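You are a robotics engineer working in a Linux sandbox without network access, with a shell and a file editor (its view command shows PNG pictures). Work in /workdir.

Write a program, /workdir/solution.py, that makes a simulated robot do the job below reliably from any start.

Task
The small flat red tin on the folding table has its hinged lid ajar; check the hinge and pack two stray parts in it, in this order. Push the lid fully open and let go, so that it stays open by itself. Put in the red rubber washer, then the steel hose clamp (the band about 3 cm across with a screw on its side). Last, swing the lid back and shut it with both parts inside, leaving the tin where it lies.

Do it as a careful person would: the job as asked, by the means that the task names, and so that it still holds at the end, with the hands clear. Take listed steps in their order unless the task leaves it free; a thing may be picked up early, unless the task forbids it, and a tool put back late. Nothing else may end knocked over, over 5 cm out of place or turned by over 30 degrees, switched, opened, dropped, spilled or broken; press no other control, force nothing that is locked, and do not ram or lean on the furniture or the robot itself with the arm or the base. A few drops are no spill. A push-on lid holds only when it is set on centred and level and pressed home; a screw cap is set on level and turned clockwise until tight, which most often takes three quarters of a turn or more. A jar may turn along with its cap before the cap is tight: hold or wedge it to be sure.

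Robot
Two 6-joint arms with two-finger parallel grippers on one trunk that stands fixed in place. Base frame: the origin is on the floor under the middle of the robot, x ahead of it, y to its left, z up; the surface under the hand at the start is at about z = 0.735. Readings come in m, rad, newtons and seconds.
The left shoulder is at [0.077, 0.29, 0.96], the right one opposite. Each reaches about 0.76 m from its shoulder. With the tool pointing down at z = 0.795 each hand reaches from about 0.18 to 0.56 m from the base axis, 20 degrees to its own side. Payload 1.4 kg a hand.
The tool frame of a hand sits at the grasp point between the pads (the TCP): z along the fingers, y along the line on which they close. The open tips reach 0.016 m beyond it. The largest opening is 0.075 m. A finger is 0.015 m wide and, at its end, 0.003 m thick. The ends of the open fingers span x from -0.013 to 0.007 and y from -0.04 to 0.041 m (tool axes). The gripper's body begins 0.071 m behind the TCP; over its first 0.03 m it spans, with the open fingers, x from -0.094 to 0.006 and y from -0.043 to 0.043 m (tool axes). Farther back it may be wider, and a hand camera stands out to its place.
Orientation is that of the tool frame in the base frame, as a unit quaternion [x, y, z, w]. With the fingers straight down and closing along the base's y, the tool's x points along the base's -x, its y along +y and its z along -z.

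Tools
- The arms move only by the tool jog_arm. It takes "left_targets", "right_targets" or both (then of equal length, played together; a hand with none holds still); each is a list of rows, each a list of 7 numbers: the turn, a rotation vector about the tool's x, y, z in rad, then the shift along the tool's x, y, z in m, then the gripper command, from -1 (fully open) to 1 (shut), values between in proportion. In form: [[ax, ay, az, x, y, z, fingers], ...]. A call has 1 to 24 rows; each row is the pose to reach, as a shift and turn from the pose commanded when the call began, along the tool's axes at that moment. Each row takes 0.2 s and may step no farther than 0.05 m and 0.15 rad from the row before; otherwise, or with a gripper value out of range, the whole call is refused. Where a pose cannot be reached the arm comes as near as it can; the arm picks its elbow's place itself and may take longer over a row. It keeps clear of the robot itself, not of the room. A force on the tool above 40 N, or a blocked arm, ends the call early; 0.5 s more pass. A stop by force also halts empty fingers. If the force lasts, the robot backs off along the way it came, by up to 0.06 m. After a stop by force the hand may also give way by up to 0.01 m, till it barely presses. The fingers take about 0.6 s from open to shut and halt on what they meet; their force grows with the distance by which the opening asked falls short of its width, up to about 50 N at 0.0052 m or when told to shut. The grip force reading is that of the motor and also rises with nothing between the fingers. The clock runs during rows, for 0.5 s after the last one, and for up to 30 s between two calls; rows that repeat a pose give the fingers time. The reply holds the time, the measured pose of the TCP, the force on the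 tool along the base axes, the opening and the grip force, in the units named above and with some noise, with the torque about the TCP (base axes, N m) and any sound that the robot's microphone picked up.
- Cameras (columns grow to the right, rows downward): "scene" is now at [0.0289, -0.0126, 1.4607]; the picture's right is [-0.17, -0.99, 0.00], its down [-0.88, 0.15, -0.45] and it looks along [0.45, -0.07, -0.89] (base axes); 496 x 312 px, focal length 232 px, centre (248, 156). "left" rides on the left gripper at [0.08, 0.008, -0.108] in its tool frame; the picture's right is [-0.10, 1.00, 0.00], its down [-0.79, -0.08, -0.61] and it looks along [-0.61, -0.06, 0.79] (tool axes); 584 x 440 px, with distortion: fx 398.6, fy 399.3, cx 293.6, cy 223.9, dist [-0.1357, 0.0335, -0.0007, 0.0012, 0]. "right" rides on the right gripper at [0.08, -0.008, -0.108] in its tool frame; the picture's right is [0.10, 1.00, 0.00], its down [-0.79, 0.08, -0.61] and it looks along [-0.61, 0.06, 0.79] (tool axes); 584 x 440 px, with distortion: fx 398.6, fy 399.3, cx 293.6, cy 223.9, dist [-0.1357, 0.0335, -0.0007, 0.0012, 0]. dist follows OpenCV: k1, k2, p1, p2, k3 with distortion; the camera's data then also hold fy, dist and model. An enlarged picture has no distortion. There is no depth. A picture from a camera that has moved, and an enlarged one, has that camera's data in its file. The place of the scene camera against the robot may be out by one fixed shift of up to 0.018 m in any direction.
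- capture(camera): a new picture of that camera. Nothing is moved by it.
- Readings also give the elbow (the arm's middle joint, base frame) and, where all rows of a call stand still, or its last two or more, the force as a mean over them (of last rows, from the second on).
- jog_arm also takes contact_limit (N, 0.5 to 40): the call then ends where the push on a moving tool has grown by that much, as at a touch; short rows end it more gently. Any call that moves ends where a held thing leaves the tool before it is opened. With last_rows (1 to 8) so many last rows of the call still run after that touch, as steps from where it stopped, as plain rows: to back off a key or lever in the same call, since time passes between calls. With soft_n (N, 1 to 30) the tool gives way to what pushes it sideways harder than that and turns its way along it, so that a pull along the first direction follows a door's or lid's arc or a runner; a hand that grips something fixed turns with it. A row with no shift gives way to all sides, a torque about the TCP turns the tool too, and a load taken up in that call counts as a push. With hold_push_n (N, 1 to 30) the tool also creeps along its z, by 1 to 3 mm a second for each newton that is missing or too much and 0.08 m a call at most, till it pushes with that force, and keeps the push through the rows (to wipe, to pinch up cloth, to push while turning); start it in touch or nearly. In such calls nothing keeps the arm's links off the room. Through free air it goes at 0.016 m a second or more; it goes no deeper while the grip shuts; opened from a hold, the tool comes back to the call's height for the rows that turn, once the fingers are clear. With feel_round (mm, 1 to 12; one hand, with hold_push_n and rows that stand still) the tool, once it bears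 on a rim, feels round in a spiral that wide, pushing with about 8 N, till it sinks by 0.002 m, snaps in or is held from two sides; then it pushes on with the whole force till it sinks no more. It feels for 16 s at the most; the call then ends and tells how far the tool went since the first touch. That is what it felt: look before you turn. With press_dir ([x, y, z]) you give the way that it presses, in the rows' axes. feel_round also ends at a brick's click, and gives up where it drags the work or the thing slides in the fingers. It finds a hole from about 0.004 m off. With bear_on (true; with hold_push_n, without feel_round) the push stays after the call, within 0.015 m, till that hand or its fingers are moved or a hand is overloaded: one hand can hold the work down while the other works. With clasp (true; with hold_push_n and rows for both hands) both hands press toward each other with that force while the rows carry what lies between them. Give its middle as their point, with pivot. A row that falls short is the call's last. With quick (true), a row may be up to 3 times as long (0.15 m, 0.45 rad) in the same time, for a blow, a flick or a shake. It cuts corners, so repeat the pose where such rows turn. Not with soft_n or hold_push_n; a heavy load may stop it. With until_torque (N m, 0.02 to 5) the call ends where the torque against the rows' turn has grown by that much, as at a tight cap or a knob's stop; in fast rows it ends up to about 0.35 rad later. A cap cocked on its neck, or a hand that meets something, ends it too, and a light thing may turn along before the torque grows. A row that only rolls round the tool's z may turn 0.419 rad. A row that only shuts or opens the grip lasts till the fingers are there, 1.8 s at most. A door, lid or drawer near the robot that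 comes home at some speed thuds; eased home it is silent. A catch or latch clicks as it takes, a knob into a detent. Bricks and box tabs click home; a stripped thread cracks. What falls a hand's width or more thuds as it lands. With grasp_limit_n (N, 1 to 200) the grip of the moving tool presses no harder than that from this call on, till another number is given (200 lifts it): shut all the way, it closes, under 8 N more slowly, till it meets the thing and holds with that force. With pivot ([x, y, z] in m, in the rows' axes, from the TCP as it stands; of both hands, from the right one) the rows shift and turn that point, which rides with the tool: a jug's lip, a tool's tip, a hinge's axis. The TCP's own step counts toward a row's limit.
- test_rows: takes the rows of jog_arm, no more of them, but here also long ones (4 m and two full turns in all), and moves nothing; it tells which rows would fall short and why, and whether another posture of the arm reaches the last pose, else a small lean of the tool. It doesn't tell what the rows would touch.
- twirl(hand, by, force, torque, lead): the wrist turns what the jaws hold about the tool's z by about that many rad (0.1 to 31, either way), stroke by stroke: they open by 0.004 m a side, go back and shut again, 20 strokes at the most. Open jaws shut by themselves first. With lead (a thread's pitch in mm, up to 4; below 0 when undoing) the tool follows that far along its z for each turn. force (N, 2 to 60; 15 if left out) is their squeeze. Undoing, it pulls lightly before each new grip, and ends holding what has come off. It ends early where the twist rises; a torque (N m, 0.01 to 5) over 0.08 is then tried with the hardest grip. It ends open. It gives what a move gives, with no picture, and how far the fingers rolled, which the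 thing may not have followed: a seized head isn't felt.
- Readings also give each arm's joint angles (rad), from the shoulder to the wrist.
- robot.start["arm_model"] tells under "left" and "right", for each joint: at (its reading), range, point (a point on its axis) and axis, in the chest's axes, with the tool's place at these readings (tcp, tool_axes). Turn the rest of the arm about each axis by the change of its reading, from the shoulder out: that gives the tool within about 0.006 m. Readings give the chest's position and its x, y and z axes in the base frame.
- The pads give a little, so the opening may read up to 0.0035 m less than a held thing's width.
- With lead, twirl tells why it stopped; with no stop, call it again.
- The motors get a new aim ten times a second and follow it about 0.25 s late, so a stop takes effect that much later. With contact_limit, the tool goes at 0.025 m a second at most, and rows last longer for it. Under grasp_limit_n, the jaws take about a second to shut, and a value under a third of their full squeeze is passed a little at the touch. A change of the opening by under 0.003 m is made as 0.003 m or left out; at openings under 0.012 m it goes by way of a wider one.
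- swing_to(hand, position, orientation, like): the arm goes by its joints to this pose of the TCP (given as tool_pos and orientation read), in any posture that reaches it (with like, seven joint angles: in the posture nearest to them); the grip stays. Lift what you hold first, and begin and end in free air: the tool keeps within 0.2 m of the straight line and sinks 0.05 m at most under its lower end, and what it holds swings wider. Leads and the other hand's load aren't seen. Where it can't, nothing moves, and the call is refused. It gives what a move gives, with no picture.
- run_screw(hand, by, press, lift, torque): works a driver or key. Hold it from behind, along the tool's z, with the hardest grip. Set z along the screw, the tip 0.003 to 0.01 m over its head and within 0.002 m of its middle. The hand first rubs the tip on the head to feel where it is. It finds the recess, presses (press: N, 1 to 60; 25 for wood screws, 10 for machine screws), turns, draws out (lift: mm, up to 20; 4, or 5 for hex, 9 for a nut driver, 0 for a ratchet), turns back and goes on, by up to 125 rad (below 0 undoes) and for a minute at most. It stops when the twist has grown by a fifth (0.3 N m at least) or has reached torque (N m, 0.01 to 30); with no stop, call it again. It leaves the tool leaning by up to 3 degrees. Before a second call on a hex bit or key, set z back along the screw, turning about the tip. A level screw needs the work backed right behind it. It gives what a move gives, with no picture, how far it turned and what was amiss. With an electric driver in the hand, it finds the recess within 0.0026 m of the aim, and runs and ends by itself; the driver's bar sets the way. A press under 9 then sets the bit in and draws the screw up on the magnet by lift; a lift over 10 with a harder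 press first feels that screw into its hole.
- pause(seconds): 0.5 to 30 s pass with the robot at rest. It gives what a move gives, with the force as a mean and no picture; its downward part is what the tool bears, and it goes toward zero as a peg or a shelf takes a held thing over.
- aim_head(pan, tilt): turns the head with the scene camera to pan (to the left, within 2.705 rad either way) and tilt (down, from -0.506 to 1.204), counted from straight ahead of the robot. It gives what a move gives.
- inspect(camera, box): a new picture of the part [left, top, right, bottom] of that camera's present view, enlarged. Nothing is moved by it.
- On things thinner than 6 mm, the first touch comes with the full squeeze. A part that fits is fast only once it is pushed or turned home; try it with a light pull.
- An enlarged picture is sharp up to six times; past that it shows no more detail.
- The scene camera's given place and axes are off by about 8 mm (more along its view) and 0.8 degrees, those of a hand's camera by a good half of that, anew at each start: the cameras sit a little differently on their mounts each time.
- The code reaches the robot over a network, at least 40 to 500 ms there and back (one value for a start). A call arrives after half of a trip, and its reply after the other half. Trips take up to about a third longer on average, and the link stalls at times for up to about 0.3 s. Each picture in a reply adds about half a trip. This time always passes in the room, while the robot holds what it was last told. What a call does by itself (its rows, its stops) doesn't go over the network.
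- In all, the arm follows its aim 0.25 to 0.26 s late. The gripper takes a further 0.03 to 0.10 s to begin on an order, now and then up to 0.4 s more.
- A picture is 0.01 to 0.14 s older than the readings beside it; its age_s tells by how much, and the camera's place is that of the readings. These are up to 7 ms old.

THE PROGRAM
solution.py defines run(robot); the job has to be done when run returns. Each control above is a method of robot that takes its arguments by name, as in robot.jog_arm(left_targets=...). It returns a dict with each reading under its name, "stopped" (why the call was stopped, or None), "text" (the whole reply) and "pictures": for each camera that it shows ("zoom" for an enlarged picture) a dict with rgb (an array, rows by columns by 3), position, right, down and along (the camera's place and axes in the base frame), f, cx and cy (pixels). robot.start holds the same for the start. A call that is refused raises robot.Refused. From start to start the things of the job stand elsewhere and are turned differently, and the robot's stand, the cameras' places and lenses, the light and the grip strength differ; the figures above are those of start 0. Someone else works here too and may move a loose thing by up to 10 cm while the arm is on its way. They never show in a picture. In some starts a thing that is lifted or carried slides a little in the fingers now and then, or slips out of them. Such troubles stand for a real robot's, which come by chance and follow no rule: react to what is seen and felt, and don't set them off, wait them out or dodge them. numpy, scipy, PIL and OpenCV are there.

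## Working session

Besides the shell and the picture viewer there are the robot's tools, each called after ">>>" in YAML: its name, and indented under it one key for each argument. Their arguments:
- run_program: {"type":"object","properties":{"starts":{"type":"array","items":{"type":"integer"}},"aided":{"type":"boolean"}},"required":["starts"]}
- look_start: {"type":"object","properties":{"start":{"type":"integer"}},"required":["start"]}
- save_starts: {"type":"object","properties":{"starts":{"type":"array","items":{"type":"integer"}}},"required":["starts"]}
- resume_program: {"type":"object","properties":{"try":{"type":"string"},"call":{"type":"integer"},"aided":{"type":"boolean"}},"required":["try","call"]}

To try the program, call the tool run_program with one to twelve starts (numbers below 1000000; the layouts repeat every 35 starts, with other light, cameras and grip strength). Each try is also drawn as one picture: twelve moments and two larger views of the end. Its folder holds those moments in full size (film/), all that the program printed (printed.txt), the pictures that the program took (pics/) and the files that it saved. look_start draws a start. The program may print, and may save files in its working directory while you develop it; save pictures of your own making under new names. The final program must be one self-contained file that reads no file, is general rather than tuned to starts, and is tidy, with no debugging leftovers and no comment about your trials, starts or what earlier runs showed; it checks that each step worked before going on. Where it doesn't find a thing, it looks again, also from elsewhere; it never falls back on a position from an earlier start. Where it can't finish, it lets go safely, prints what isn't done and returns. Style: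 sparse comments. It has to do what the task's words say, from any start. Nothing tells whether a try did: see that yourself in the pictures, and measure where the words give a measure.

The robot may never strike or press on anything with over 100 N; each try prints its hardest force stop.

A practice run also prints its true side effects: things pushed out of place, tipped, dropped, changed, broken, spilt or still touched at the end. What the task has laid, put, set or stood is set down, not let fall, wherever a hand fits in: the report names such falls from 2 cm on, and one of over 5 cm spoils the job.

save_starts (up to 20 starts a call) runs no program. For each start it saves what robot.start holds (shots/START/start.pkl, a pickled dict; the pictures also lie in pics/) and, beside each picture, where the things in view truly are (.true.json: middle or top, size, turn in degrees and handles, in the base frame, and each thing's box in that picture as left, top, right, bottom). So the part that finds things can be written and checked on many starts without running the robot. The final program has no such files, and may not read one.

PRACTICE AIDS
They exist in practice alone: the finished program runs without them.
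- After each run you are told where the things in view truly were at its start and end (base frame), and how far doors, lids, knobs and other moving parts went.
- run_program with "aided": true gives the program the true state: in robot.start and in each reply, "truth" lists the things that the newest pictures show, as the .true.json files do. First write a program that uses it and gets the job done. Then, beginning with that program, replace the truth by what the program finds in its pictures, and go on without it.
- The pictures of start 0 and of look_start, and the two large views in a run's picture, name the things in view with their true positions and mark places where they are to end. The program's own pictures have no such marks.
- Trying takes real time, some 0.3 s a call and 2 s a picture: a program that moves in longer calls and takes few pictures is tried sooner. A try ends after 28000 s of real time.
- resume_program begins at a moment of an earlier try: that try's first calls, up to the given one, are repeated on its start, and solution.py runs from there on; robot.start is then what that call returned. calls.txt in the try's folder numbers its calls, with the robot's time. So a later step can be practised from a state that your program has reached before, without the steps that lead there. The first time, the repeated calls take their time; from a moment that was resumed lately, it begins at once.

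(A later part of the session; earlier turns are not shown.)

```bash
cd /workdir; cat dev/src/06_job.py
```

```text
# ---------------------------------------------------------------- the job

class Job:
    OPEN_ENOUGH, HALF_SHUT, SHUT_ENOUGH = 126 * DEG, 55 * DEG, 2.5 * DEG
    NEAR_TILES = list(product([0.33, 0.52], [-0.1, 0.17]))
    FAR_TILES = [(0.33, 0.4), (0.52, 0.4), (0.7, 0.25), (0.7, -0.05), (0.42, -0.35)]

    def __init__(self, robot):
        self.robot, self.model, self.ground = robot, Model(robot.start), Ground()
        self.arms = {name: Arm(robot, self.model, name) for name in SIDES}
        self.arms["left"].other, self.arms["right"].other = self.arms["right"], self.arms["left"]
        self.parts = [Part("washer", red=True, bore=0.0028, radius=0.0105, reach=0.0105, height=0.006, jaws=0.039),
                      Part("hose clamp", red=False, bore=0.011, radius=0.012, reach=0.019, height=0.009, jaws=0.047)]
        self.head, self.random, self.failures = None, np.random.default_rng(0), 0
        self.calibrated = self.opened = self.shut = False

    # ------------------------------------------------------------ looking

    def picture(self, camera, box=None):
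        """A picture, with the places marked that the arms hide in it."""
        if box is None:
            view = View.of(camera, self.robot.capture(camera=camera)["pictures"][camera])
        else:
            view = View.of(camera, self.robot.inspect(camera=camera, box=box)["pictures"]["zoom"])
        seen, hidden = self.model.corrected(view), np.zeros(view.rgb.shape[:2], np.uint8)
        for arm in self.arms.values():
            faces = np.vstack([finger_points(arm.opening), finger_points(arm.opening, outside=False)])
            fingers = seen.project(placed(faces, *arm.pose))
            for finger in (fingers[0::2], fingers[1::2]) if seen.depth(arm.pose[0]) > 0.05 else ():
                cv2.fillConvexPoly(hidden, cv2.convexHull(np.int32(finger)), 1)
            for ball, radius in zip(self.model.balls(arm.name, arm.q)[5:], BALL_RADII[5:]):
                if arm.name != camera and seen.depth(ball) > radius:
                    size = seen.lens[0, 0] * radius / seen.depth(ball)
                    cv2.circle(hidden, tuple(map(int, seen.project(ball))), int(size), 1, -1)
        view.hidden = cv2.dilate(hidden, np.ones((15, 15), np.uint8)) > 0
        return view

    def close_up(self, view, spot, width):
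        """A new, enlarged picture of the part of a view that is about that wide at a spot."""
        seen = self.model.corrected(view)
        size = np.array(seen.rgb.shape[1::-1])
        half = size * np.clip(seen.lens[0, 0] * width / seen.depth(spot) / size[0], 0.1, 1) / 2
        middle = np.clip(seen.project(spot), half, size - half)
        return self.picture(view.camera, [int(v) for v in np.r_[middle - half, middle + half]])

    def tin_close_up(self, width=0.3):
        return self.close_up(self.head, self.model.tin.origin + 0.02 * UP, width)

    def viewpoint(self, arm, spot, distance, roll, lean, sway=0.0):
        """The reachable posture nearest to these angles from which the hand camera sees the spot beyond the fingers."""
        out = (spot - shoulder(arm.side)) * [1, 1, 0]
        angles = np.array(list(product(np.arange(-100, 101, 10), np.arange(-20, 51, 10), [sway / 2, sway])))
        leans = Rotation.from_euler("XYZ", angles[:, ::-1] * [1, -1, 1], True).as_matrix()
        R = turn(UP * np.arctan2(out[1], out[0])) @ leans @ DOWN
        q = arm.joints(spot - R @ (self.model.mounts[arm.name][0] + distance * np.array([-0.37, 0, 0.93])), R)
        lowest = (self.model.balls(arm.name, q)[..., 2] - BALL_RADII).min(-1) - TABLE
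        lacking = np.maximum(0.05 - joint_room(q), 0) + np.maximum(0.115 - lowest, 0)
        return q[np.argmin(norm((angles - [roll, lean, sway]) * [1, 2, 1]) + 1e4 * lacking)]

    def park(self):
        for arm in sorted(self.arms.values(), key=lambda arm: -arm.pose[0][2]):
            arm.travel(PARKED)

    def find_tin(self):
        lids = np.array([0, 25, 45, 65, 90, 110, 130]) * DEG
        for pan in (0.1, -0.35, 0.55):
            self.robot.aim_head(pan=pan, tilt=1.05)
            self.head = self.picture("scene")
            spot = np.array([0.42 * np.cos(pan - 0.1), 0.42 * np.sin(pan - 0.1), TABLE])
            if self.model.search_tin(self.close_up(self.head, spot, 0.7), lids):
                self.model.doubt_tin(0.005, 3 * DEG, 5 * DEG)
                if self.model.track_tin(self.tin_close_up()):
                    return
        raise Failed("the tin was not found")

    def check_tin(self):
        """Measure the tin and its lid anew, with the arms out of the way."""
        self.park()
        self.model.doubt_tin(0.005, 3 * DEG, 60 * DEG)
        if self.model.track_tin(self.tin_close_up()) < 0.8:
            self.find_tin()

    def confirm_tin(self, arm):
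        """Measure the tin from a hand that is about to touch it, and make sure that it still is where it was."""
        before, model = self.model.tin, self.model
        model.doubt_tin(0.003, 1 * DEG, 1 * DEG)
        if not model.track_tin(self.picture(arm.name)):
            view = self.tin_close_up(0.4)
            if not model.track_tin(view) and not arm.other.engaged:
                model = deepcopy(model)
                if model.search_tin(view, [before.lid]) < 0.75:
                    return
        if norm(model.tin.world(BODY_POINTS) - before.world(BODY_POINTS)).max() > 0.012:
            raise Failed("the tin has moved")

    def calibrate(self):
        self.model.forget()
        self.park()
        self.find_tin()
        for arm in self.arms.values():
            views, fits = [], 0
            for distance, *angles in [(0.34, 0, 10, 0), (0.29, 60, 10, 0), (0.29, -60, 10, 0), (0.29, 0, 0, 25),
                                      (0.29, 0, 30, -25), (0.3, 30, 20, 15), (0.3, -30, 20, -15)]:
                arm.travel(self.viewpoint(arm, self.model.tin.origin + 0.02 * UP, distance, *angles), 0.115)
                views.append(self.picture(arm.name))
                fits += self.model.track_tin(views[-1]) > 0
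                if fits == 5:
                    break
            self.model.learn_mount(views)
            before = self.model.tin
            self.check_tin()
            if fits < 3 or norm(self.model.tin.corners() - before.corners()).max() > 0.008:
                raise Failed(f"the {arm.name} hand's camera did not see the tin where the head sees it")
        self.calibrated = True

    def rounds_of_views(self):
        """Calibrated views of the table, each with its middle: first from the head, then from the hands, behind the tin."""
        for tiles in (self.NEAR_TILES + [self.model.tin.origin[:2]], self.FAR_TILES):
            middles = [np.r_[tile, TABLE] for tile in tiles]
            views = [self.model.corrected(self.close_up(self.head, middle, 0.37)) for middle in middles]
            for view in views:
                self.ground.add(view, self.model.tin)
            yield zip(views, middles)
        origin = self.model.tin.origin
        for arm, (ahead, roll) in product(self.arms.values(), [(0.07, 70), (0.07, -70), (-0.04, 0)]):
            middle = origin + [ahead, -0.04 * arm.side, 0]
            arm.travel(self.viewpoint(arm, middle, 0.29, roll, 0), 0.115)
            view = self.model.corrected(self.picture(arm.name))
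            arm.travel(PARKED)
            yield [(view, middle)]

    def merit(self, part, score, place):
        """A sighting's score, raised where the part is expected; 0 in clutter, or where the tin would hide it."""
        tin = self.model.tin
        inside = beyond_wall(tin.local(place)) < 0
        hidden = tin.lid < 100 * DEG if inside else self.ground.at(self.ground.clutter, place) < 0.002
        expected = part.place is not None and norm((place - part.place)[:2]) < 0.012
        return 0.0 if hidden else score - 0.15 * part.red + 0.12 * expected

    def find_parts(self):
        """Map the table and find both parts, looking from more places till they are plain to see."""
        found = [[(0.0, np.full(3, -1.0 - k), 0.0)] for k in range(len(self.parts))]
        for views in self.rounds_of_views():
            for (view, middle), (part, known) in product(views, zip(self.parts, found)):
                known += sightings(view, part, middle, 0.19)
            self.ground.classify()
            rated = [[(self.merit(part, score, place), place, facing) for score, place, facing in known]
                     for part, known in zip(self.parts, found)]
            best = max((pair for pair in product(*rated) if norm(pair[0][1] - pair[1][1]) > 0.016),
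                       key=lambda pair: pair[0][0] + pair[1][0])
            if min(merit for merit, *_ in best) > 0.52:
                break
        for part, (merit, place, facing) in zip(self.parts, best):
            if merit > 0.42:
                part.packed = beyond_wall(self.model.tin.local(place)) < 0
                part.place, part.facing = place + TIN_FLOOR * UP * part.packed, facing
            elif not part.packed:
                raise Failed(f"the {part.name} was not found")
        self.ground.classify(self.parts)

    def look_closely(self, arm, part):
        view = self.model.corrected(self.close_up(self.picture(arm.name), part.place, 0.11))
        for score, place, _ in sightings(view, part, part.place, 0.02):
            if score > 0.35 and norm(place - part.place) < 0.013:
                part.place = place
                return
        raise Failed(f"the {part.name} is not where it was")

    # ------------------------------------------------------------ the lid

    def hold_tin(self, arm, plan, hold):
        p, R, _ = plan.resting(hold)
        arm.line_up(p + 0.01 * UP, R, 0)
        self.confirm_tin(arm)
        p, R, _ = plan.resting(hold)
        arm.go_in(p + 0.01 * UP, R)
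        arm.glide(p + 0.005 * UP, R, 0.003)
        arm.press(p, R, 4.5)
        if norm(arm.pose[0] - p) > 0.007:
            raise Failed("the hand did not come to rest on the tin")

    def push_lid(self, arm, plan, push):
        arm.line_up(*plan.touching(push, plan.first, LEAD_IN)[:2], 0)
        self.confirm_tin(arm)
        arm.go_in(*plan.touching(push, plan.first, LEAD_IN)[:2])
        end = plan.last + 3 * DEG * plan.opening
        easing = np.linspace(1, 0, int(abs(end - plan.first) / (2.3 * DEG)) + 4) ** 1.6
        steps = [(plan.first, 0.008), (plan.first, 0.004), *((end + (plan.first - end) * share, 0) for share in easing)]
        p, R, _ = map(np.array, zip(*[plan.touching(push, *step) for step in steps]))
        held = arm.other.pose[0]
        for rows in np.split(arm.joints(p, R), [8, 14] if arm.other.engaged else []):
            arm.follow(rows, pressing=True)
            if norm(arm.other.pose[0] - held) > 0.006:
                raise Failed("the other hand lost its hold on the tin")
        if plan.last == 0:
            arm.press(p[-1], R[-1], 4.0)
        arm.glide(*plan.touching(push, end, 0.016)[:2], 0.006)
        arm.back_off()
        arm.travel(PARKED)

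    def swing_lid(self, last):
        plan = LidPlan(self.model, self.ground, [part for part in self.parts if part.packed], last, self.random)
        cost, pusher, push, holder, hold = plan.best()
        if cost > 20:
            raise Failed("there is no room for the hands at the lid")
        if holder:
            self.hold_tin(self.arms[holder], plan, hold)
        self.push_lid(self.arms[pusher], plan, push)
        if holder:
            self.arms[holder].back_off(lift=0.01)

    # ------------------------------------------------------------ the parts

    def check_grip(self, arm, part):
        if not 2 * part.radius - 0.006 < arm.opening < 2 * part.reach + 0.003:
            raise Failed(f"the {part.name} is not in the fingers")

    def carry(self, part, spots):
        """Take a part to the best of these (spot, cost) pairs and set it down there."""
        plan = CarryPlan(self.model, self.ground, part, [other for other in self.parts if other is not part])
        jitter = min(self.failures, 3) * self.random.uniform(size=plan.YAWS.shape)
        cost, name, R, (last, last_R), spot = plan.best(spots, jitter)
        if cost > 20:
            raise Failed(f"no hand can reach the {part.name}")
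        arm, tin = self.arms[name], self.model.tin
        p = plan.grasping(part.place, R)
        arm.line_up(p, R, part.jaws)
        arm.glide(p - LOOK_FROM * R[:, 2], R)
        self.look_closely(arm, part)
        self.confirm_tin(arm)
        p = plan.grasping(part.place, R)
        arm.go_in(p - 0.014 * R[:, 2], R)
        arm.press(p, R, 1.6)
        too_high = np.clip(arm.pose[0][2] - p[2], 0, 0.004) * UP
        way = plan.way(name, (p, R), (last, last_R))[1]
        try:
            arm.set_opening(0, grasp_limit_n=18)
            self.check_grip(arm, part)
            part.packed = False
            arm.follow(way)
            self.check_grip(arm, part)
            self.confirm_tin(arm)
            shift = self.model.tin.world(tin.local(spot)) - spot
            arm.go_in(last + shift + 0.012 * UP, last_R)
            arm.glide(last + shift + too_high + 0.004 * UP, last_R, 0.004)
            self.check_grip(arm, part)
        except (Failed, self.robot.Refused):
            self.put_back(arm, part, way, p + too_high, R)
            raise
        arm.set_opening(arm.opening + 0.012)
        part.place, part.packed = spot + shift, beyond_wall(tin.local(spot)) < 0
        arm.back_off()

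    def put_back(self, arm, part, way, p, R):
        if arm.opening > 0.006 and norm(arm.pose[0] - p) > 0.008:
            arm.follow(arm.route(arm.q, way[norm(way - arm.q).argmin()::-1]))
            arm.glide(p + 0.002 * UP, R, 0.004)
        if arm.opening > 0.006:
            arm.set_opening(max(part.jaws, arm.opening + 0.008))

    def pack(self, part):
        self.carry(part, [(self.model.tin.world(np.array([x, y, TIN_FLOOR])), 10 * abs(abs(x) - 0.024))
                          for x, y in product([-0.034, -0.024, -0.01, 0.01, 0.024, 0.034], [-0.008, 0.002])])

    def beside_lid(self, place):
        """How far a place lies outside the patch where the open lid would keep a hand from it."""
        x, y, _ = np.moveaxis(self.model.tin.local(place), -1, 0)
        return np.maximum(np.abs(x) - TIN_HALF[0] - 0.03, np.abs(y - TIN_HALF[1] - 0.036) - 0.036)

    def move_aside(self, part):
        """Take a part to a bare spot nearby that the open lid does not hang over."""
        tin = self.model.tin
        spots = tin.world(np.array(list(product(np.arange(-0.15, 0.16, 0.015), np.arange(-0.12, 0.19, 0.015), [0]))))
        free = np.min([self.ground.at(self.ground.bare, spots) + 0.005, self.ground.clearance(spots),
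                       beyond_wall(tin.local(spots)) - 0.015, *(other.distance(spots) for other in self.parts if other is not part)], 0)
        cost = shortfall(free, 0.02, 0.045) + shortfall(self.beside_lid(spots), 0.01, 0.04) + 10 * norm(spots - part.place)
        self.carry(part, [(spots[i], cost[i]) for i in cost.argsort()[:8]])

    # ------------------------------------------------------------ the order of work

    def step(self):
        """See how things stand, and do what is due next."""
        if not self.calibrated:
            self.calibrate()
        self.check_tin()
        lid = self.model.tin.lid
        self.opened |= lid > self.OPEN_ENOUGH
        if lid > 100 * DEG or not all(part.packed for part in self.parts):
            self.find_parts()
        washer, clamp = self.parts
        loose = [part for part in self.parts if not part.packed]
        covered = [part for part in loose if self.beside_lid(part.place) < 0]
        if not loose and lid < self.SHUT_ENOUGH:
            self.shut = True
        elif not loose:
            self.swing_lid(self.HALF_SHUT if lid > 70 * DEG else 0)
        elif covered and lid > 100 * DEG:
            self.swing_lid(self.HALF_SHUT)
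        elif covered:
            self.move_aside(covered[0])
        elif lid < self.OPEN_ENOUGH:
            self.swing_lid(FULLY_OPEN)
        elif clamp.packed:
            self.move_aside(clamp)
        else:
            self.pack(loose[0])

    def retreat(self):
        for arm in sorted(self.arms.values(), key=lambda arm: -arm.pose[0][2]):
            with suppress(Failed, self.robot.Refused):
                if arm.engaged:
                    arm.back_off(lift=0.003)
                arm.travel(PARKED)

    def undone(self):
        steps = [("open the lid", self.opened), *((f"put in the {part.name}", part.packed) for part in self.parts),
                 ("shut the lid", self.shut)]
        return [step for step, done in steps if not done]


def run(robot):
    job = Job(robot)
    for _ in range(24):
        try:
            job.step()
        except (Failed, robot.Refused, ValueError, cv2.error) as reason:
            print(f"Backing off: {reason}")
            job.failures += 1
            job.retreat()
        if job.shut or job.failures == 10:
            break
    job.retreat()
    print("Not done: " + ", ".join(job.undone()) if job.undone() else "Done: both parts are in the tin and its lid is shut.")
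```

```bash
cd /workdir; cat dev/src/01_geometry.py; cat dev/src/04_arm.py
```

```text
"""Open the small red tin, pack the washer and the hose clamp in it, and shut it.

The tin is lighter than its hinge is stiff, so one hand holds it down while the other pushes the lid.
The tin's known outline also serves to calibrate the arms and the cameras.
"""
from contextlib import suppress
from copy import deepcopy
from dataclasses import dataclass, replace
from itertools import product

import cv2
import numpy as np
from scipy.ndimage import distance_transform_edt, map_coordinates
from scipy.optimize import least_squares
from scipy.spatial.distance import cdist
from scipy.spatial.transform import Rotation

TABLE = 0.735
UP = np.array([0.0, 0.0, 1.0])
DOWN = np.diag([-1.0, 1.0, -1.0])
DEG = np.pi / 180
SIDES = {"left": -1, "right": 1}


class Failed(Exception):
    pass


def turn(vector):
    return Rotation.from_rotvec(np.reshape(vector, (-1, 3))).as_matrix().reshape(*np.shape(vector), 3)


def turn_of(matrix):
    return Rotation.from_matrix(matrix).as_rotvec()


def dot(a, b):
    return (a * b).sum(-1)


def norm(a):
    return np.linalg.norm(a, axis=-1)


def placed(points, p, R):
    return points @ np.swapaxes(R, -1, -2) + np.asarray(p)[..., None, :]


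# ---------------------------------------------------------------- arm and hand geometry

WRIST = np.array([-0.044, 0.0, -0.1663])
UPPER_ARM, FOREARM, CRANK, NECK = 0.264, 0.2523, 0.2402, 0.074
JOINT_LOW = np.array([-1.0, -1.45, 0.50, -1.48, 0.10, -2.0])
JOINT_HIGH = np.array([1.6, 1.95, 2.90, 1.48, 3.04, 2.0])
PARKED = np.array([-0.15, 0.0, 1.65, 1.4, 1.57, 0.0])
DECK_EDGE = np.array([0.14, 0.893])
TIP, WIDEST = 0.0157, 0.075
# x, y, depth behind the fingertips, radius
HAND_BALLS = np.array(
    [[-0.002, 0, 0.008, 0.009], [-0.002, 0, 0.026, 0.011], [-0.017, 0, 0.028, 0.011], [-0.008, 0, 0.052, 0.021],
     [-0.035, 0, 0.055, 0.021], *[[x, y, 0.088, 0.026] for x in (-0.012, -0.044, -0.076) for y in (-0.021, 0.021)],
     [-0.044, 0, 0.12, 0.034], [-0.044, 0, 0.15, 0.034], [-0.044, 0, 0.182, 0.036], [0.005, 0, 0.162, 0.016],
     [0.045, 0, 0.15, 0.016], [0.088, 0, 0.134, 0.025]]) * [1, 1, -1, 1] + [0, 0, TIP, 0]
BALL_RADII = np.r_[HAND_BALLS[:, 3], 0.052, 0.052, 0.042, 0.042, 0.05, 0.052, 0.058]


def shoulder(side):
    return np.array([0.06, -0.3 * side, 0.96])


def joints_for(side, p, R):
    w = p + R @ WRIST - shoulder(side)
    azimuth = np.arctan2(w[..., 1], w[..., 0])
    out = np.stack([np.cos(azimuth), np.sin(azimuth), 0 * azimuth], -1)
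    z = R[..., 2]
    pitch = np.arctan2(dot(z, out), z[..., 2]) % (2 * np.pi)
    sway = np.arcsin(np.clip(dot(z, np.cross(UP, out)), -1, 1))
    a, b = norm(w[..., :2]) - 0.02 - NECK * np.sin(pitch), w[..., 2] - NECK * np.cos(pitch)
    bend = np.arccos(np.clip((a * a + b * b - UPPER_ARM**2 - FOREARM**2) / (2 * UPPER_ARM * FOREARM), -1, 1))
    lift = np.arctan2(a, b) - np.arctan2(FOREARM * np.sin(bend), UPPER_ARM + FOREARM * np.cos(bend))
    unrolled = np.cos(pitch)[..., None] * out - np.sin(pitch)[..., None] * UP
    roll = np.arctan2(-dot(unrolled, R[..., 1]), dot(unrolled, R[..., 0]))
    return np.stack([side * azimuth, lift, bend + CRANK, pitch - lift - bend - CRANK,
                     np.pi / 2 - side * sway, side * roll], -1)


def links(side, q):
    """The tool's place and axes, and points along the arm from the wrist motor to the elbow."""
    azimuth = side * q[..., 0]
    out = np.stack([np.cos(azimuth), np.sin(azimuth), 0 * azimuth], -1)

    def along(angle):
        return np.sin(angle)[..., None] * out + np.cos(angle)[..., None] * UP

    pitch = q[..., 1] + q[..., 2] + q[..., 3]
    elbow = shoulder(side) + 0.02 * out + UPPER_ARM * along(q[..., 1])
    knuckle = elbow + FOREARM * along(q[..., 1] + q[..., 2] - CRANK)
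    wrist = knuckle + NECK * along(pitch)
    sway, roll = side * (np.pi / 2 - q[..., 4, None]), side * q[..., 5, None]
    z = np.cos(sway) * along(pitch) + np.sin(sway) * np.cross(UP, out)
    unrolled = along(pitch + np.pi / 2)
    x = np.cos(roll) * unrolled + np.sin(roll) * np.cross(z, unrolled)
    R = np.stack([x, np.cross(z, x), z], -1)
    corner = elbow + FOREARM * np.sin(CRANK) * along(q[..., 1] + q[..., 2] - np.pi / 2)
    chain = [wrist - 0.04 * unrolled, *np.linspace(knuckle, corner, 5), elbow]
    return wrist - R @ WRIST, R, np.stack(chain, -2)


def arm_balls(p, R, chain):
    return np.concatenate([placed(HAND_BALLS[:, :3], p, R), chain], -2)


def arm_gaps(some, others):
    """The least gap between each set of one arm's balls and each run of such sets of the other arm."""
    flat, shape = others.reshape(-1, 3), others.shape[:-1]
    return np.array([((cdist(balls, flat) - BALL_RADII[:, None]).min(0).reshape(shape) - BALL_RADII).min((-2, -1)) for balls in some])


def joint_room(q):
    return np.minimum(q - JOINT_LOW, JOINT_HIGH - q).min(-1)


def finger_thickness(depth):
    return np.interp(depth, [0, 0.028, 0.068], [0.0028, 0.0077, 0.026])


def finger_heel(depth):
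    return np.interp(depth, [0, 0.052, 0.066], [-0.0042, -0.05, -0.092])


def finger_edges(length, step):
    """Points along the four long edges of the shut fingers, counted from their tips."""
    return np.array([[x, s * finger_thickness(depth), -depth] for depth in np.arange(0, length, step)
                     for x in (0.0065, finger_heel(depth)) for s in (-1, 1)])


def finger_points(opening, outside=True):
    """Points on the two fingers' outer or inner faces, by turns."""
    points = []
    for depth in np.r_[0:0.03:0.003, 0.03:0.08:0.008]:
        for x in np.linspace(0.0065, finger_heel(depth), 3 + int(depth / 0.012)):
            y = opening / 2 + outside * finger_thickness(depth)
            points += [[x, -y, TIP - depth], [x, y, TIP - depth]]
    return np.array(points)


def hand_shape(opening):
    """Points on and between the fingers and on their rails, then balls for the motor and the camera, and all their radii."""
    rails = product(np.linspace(-0.094, 0.006, 7), np.linspace(-0.044, 0.044, 5), [TIP - 0.087, TIP - 0.105])
    fingers = [finger_points(opening) * [1, share, 1] for share in ([1, 0.6, 0.2] if opening else [1])]
    points = np.vstack([*fingers, list(rails)])
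    return np.vstack([points, HAND_BALLS[11:, :3]]), np.r_[np.zeros(len(points)), HAND_BALLS[11:, 3]]


def leaning(settings):
    """Tool axes from rows that begin with the lean about x and y and the turn about the vertical."""
    return turn(settings[..., :3] * [1, 1, 0]) @ turn(settings[..., :3] * UP) @ DOWN


# ---------------------------------------------------------------- the tin
# Its frame: origin under its middle, x along the hinge, y toward the hinge.

TIN_HALF, TIN_HEIGHT, TIN_FLOOR, TIN_CORNER = np.array([0.060, 0.036]), 0.018, 0.004, 0.008
HINGE, LID_LENGTH, LID_INSIDE, LID_OUTSIDE = np.array([0.0, 0.037, 0.019]), 0.074, -0.005, 0.003
FULLY_OPEN = 130 * DEG
BACK_OFF, LOOK_FROM, LEAD_IN = 0.06, 0.04, 0.012


def rounded_ring(half, inset, z):
    angle = (np.arange(4)[:, None] * np.pi / 2 + np.linspace(0, np.pi / 2, 5)).ravel()
    corner = np.repeat([[1, 1], [-1, 1], [-1, -1], [1, -1]], 5, 0) * (half - TIN_CORNER)
    return np.c_[corner + (TIN_CORNER - inset) * np.c_[np.cos(angle), np.sin(angle)], np.full(20, z)]


BODY_POINTS = np.vstack([rounded_ring(TIN_HALF, i, z) for i, z in [(0.0018, 0), (0, 0.0018), (0, TIN_HEIGHT)]])
LID_POINTS = np.vstack([rounded_ring(TIN_HALF + 0.0008, i, z)
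                        for i, z in [(0, 0.0142), (0, 0.0197), (0.0007, 0.0213), (0.0023, 0.022)]])


def lid_axes(angle):
    """Rows: along the hinge, from the hinge to the free edge, out of the lid's top."""
    c, s = np.cos(angle), np.sin(angle)
    return np.array([[1, 0, 0], [0, -c, s], [0, s, c]])


def beyond_wall(points):
    d = np.abs(points[..., :2]) - TIN_HALF + TIN_CORNER
    return norm(np.maximum(d, 0)) + np.minimum(d.max(-1), 0) - TIN_CORNER


def wall_distance(points):
    return np.hypot(beyond_wall(points), np.maximum(points[..., 2] - TIN_HEIGHT, 0))


def lid_distance(points, first, last):
    """Distance to the space that the lid sweeps between two angles."""
    x, y, z = np.moveaxis(points - HINGE, -1, 0)
    radius, angle = np.hypot(y, z), (np.arctan2(z, -y) + np.pi / 2) % (2 * np.pi) - np.pi / 2
    off = angle - np.clip(angle, min(first, last), max(first, last))
    r, n = radius * np.cos(off), radius * np.sin(off)
    return norm(np.maximum(np.stack([np.abs(x) - TIN_HALF[0] - 0.001, np.maximum(r - LID_LENGTH, -r),
                                     np.maximum(n - LID_OUTSIDE, LID_INSIDE - n)], -1), 0))


@dataclass
class Tin:
    x: float
    y: float
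    yaw: float
    lid: float

    @property
    def origin(self):
        return np.array([self.x, self.y, TABLE])

    @property
    def axes(self):
        return turn(UP * self.yaw)

    def world(self, points):
        return points @ self.axes.T + self.origin

    def local(self, points):
        return (points - self.origin) @ self.axes

    def corners(self):
        return self.world(np.vstack([BODY_POINTS, (LID_POINTS - HINGE) @ turn([-self.lid, 0, 0]).T + HINGE]))


@dataclass
class Part:
    """A ring that lies flat. Its place is under its middle; facing is the direction of what sticks out of it."""
    name: str
    red: bool
    bore: float
    radius: float
    reach: float
    height: float
    jaws: float
    place: np.ndarray = None
    facing: float = 0.0
    packed: bool = False

    def distance(self, points):
        x, y, z = np.moveaxis(points - self.place, -1, 0)
        return np.hypot(np.maximum(np.hypot(x, y) - self.reach, 0), np.maximum(z - self.height, 0))
# ---------------------------------------------------------------- moving the arms

def read_pose(reply, name):
    return np.array(reply[name + "_tool_pos"]), Rotation.from_quat(reply[name + "_orientation"]).as_matrix()


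class Arm:
    """Moves one arm through true poses, leading each joint by what its friction holds back."""
    FRICTION = np.array([0.003, 0.011, 0.007, 0.005, 0.004, 0.004])
    STIFFNESS = np.array([80, 80, 80, 10, 10, 10])
    OUTWARD = 0.2

    def __init__(self, robot, model, name):
        self.robot, self.model, self.name, self.side = robot, model, name, SIDES[name]
        self.read(robot.start)
        self.command, self.grip, self.engaged, self.other = self.q, -1.0, False, None

    def read(self, reply):
        self.q = joints_for(self.side, *read_pose(reply, self.name))
        self.opening = reply[self.name + "_grip_width"]

    @property
    def pose(self):
        return self.model.true_links(self.name, self.q)[:2]

    def joints(self, p, R):
        return self.model.joints(self.name, p, R)

    def jog(self, rows, **options):
        reply = self.robot.jog_arm(**{self.name + "_targets": np.asarray(rows, float).tolist()}, **options)
        self.read(reply)
        self.other.read(reply)
        return reply

    def follow(self, path, pressing=False, **options):
        """Go through rows of joint readings. When pressing, the command may stay beyond what the tool touches."""
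        lead, commands = self.command - self.q, []
        for step, q in zip(np.diff(np.vstack([self.q, path]), axis=0), path):
            lead = np.clip(lead + 6 * step, -self.FRICTION, self.FRICTION)
            commands.append(q + lead)
        if np.abs(commands[0] - self.command).max() > 0.06:
            commands.insert(0, (commands[0] + self.command) / 2)
        for first in range(0, len(commands), 24):
            p0, R0, _ = links(self.side, self.command)
            chunk = np.array(commands[first:first + 24])
            p, R, _ = links(self.side, chunk)
            reply = self.jog(np.c_[turn_of(R0.T @ R), (p - p0) @ R0, np.full(len(chunk), self.grip)], **options)
            strayed = not pressing and norm(links(self.side, self.q)[0] - p[-1]) > 0.025
            if reply["stopped"] or strayed or "out of reach" in reply["text"]:
                self.command = self.q
                raise Failed(f"the {self.name} arm did not get through ({reply['stopped'] or 'it fell short'})")
            self.command = chunk[-1]
        if not pressing:
            self.command = self.q + np.clip(self.command - self.q, -self.FRICTION, self.FRICTION)

    def line(self, p, R, step, start=None):
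        p0, R0 = start or self.pose
        angle = turn_of(R0.T @ R)
        count = int(max(norm(p - p0) / step, norm(angle) / 0.09)) + 1
        share = np.arange(1, count + 1)[:, None] / count
        return self.joints(p0 + share * (p - p0), R0 @ turn(share * angle))

    def glide(self, p, R, step=0.015, **options):
        self.follow(self.line(p, R, step), **options)

    def settle(self, p, R, within=0.0015):
        for _ in range(4):
            if norm(self.pose[0] - p) < within:
                return
            self.glide(p, R, 0.01)
        if norm(self.pose[0] - p) > 0.008:
            raise Failed(f"the {self.name} hand did not get to its place")

    def loaded(self, q, force):
        """The command that bears down with this force at a posture, so that the soft joints don't creep sideways."""
        p, R, _ = links(self.side, q + np.vstack([np.zeros(6), np.eye(6) * 1e-4]))
        tip = (p + TIP * R[..., 2])[:, 2]
        return q - force * (tip[1:] - tip[0]) / 1e-4 / self.STIFFNESS

    def press(self, p, R, force):
        path = self.line(p, R, 0.004)
        load = np.linspace(path[-1], self.loaded(path[-1], force), int(2 * force) + 1)[1:]
        self.follow(np.vstack([path, load]), pressing=True)

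    def line_up(self, p, R, opening):
        """Swing to where the hand can go straight in to a pose."""
        self.set_opening(opening)
        self.travel(self.joints(p - BACK_OFF * R[:, 2], R))

    def go_in(self, p, R):
        self.engaged = True
        self.glide(p, R, 0.012)
        self.settle(p, R)

    def back_off(self, lift=0.0):
        p, R = self.pose
        self.engaged = False
        if lift:
            self.glide(p + lift * UP, R, 0.005)
        self.glide(p + lift * UP - BACK_OFF * R[:, 2], R, 0.012)

    def raised(self, q, height):
        """The posture, as straight above this one as can be, that has the whole hand that high over the table."""
        steps = [[0, lift, bend, -lift - bend, 0, 0] for lift, bend in product(np.arange(-30, 6) * 0.04, np.arange(-30, 16) * 0.04)]
        options = np.vstack([q, np.clip(q + steps, JOINT_LOW + 0.02, JOINT_HIGH - 0.02)])
        balls = self.model.balls(self.name, options)
        lacking = np.maximum(TABLE + height - (balls[..., 2] - BALL_RADII).min(-1), 0)
        return options[np.argmin(20 * lacking + norm(balls[:, 0, :2] - balls[0, 0, :2]) + 0.04 * norm(options - q))]

    def route(self, start, stops):
        path = [start]
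        for stop in stops:
            p, R, _ = links(self.side, np.linspace(path[-1], stop, 20))
            turned = norm(turn_of(np.swapaxes(R[:-1], 1, 2) @ R[1:]))
            count = int(19 * max(norm(np.diff(p, axis=0)).max() / 0.03, turned.max() / 0.11)) + 1
            if np.abs(stop - path[-1]).max() > 1e-6:
                path += list(np.linspace(path[-1], stop, count + 1)[1:])
        return np.array(path[1:] or path)

    def travel(self, q, height=0.13):
        """Swing by the joints to a posture, keeping over whatever stands on the table and away from the other arm."""
        if np.abs(q - self.q).max() < 0.03:
            return
        high = height if min(q[0], self.q[0]) > self.OUTWARD else 0.23

        def way_up(end, aside):
            turned = np.r_[max(end[0] - aside, min(end[0], self.OUTWARD)), end[1:]]
            return [self.raised(end, height if turned[0] < end[0] else high), self.raised(turned, high)]

        options = []
        for aside in (0, 0.25, 0.5):
            up, down = way_up(self.q, aside), way_up(q, aside)[::-1]
            path = self.route(self.q, [*up, self.raised((up[-1] + down[0]) / 2, high), *down, q])
            gap = arm_gaps([self.model.balls(self.other.name, self.other.q)], self.model.balls(self.name, path))[0]
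            options.append((min(gap, 0.08) - 0.01 * aside, path))
            if gap > 0.08:
                break
        self.follow(max(options, key=lambda option: option[0])[1])
        if np.abs(q - self.q).max() > 0.1:
            raise Failed(f"the {self.name} arm did not reach its posture")

    def set_opening(self, opening, **options):
        self.grip = float(np.clip(1 - 2 * opening / WIDEST, -1, 1))
        return self.jog([[0, 0, 0, 0, 0, 0, self.grip]] * 3, **options)
```

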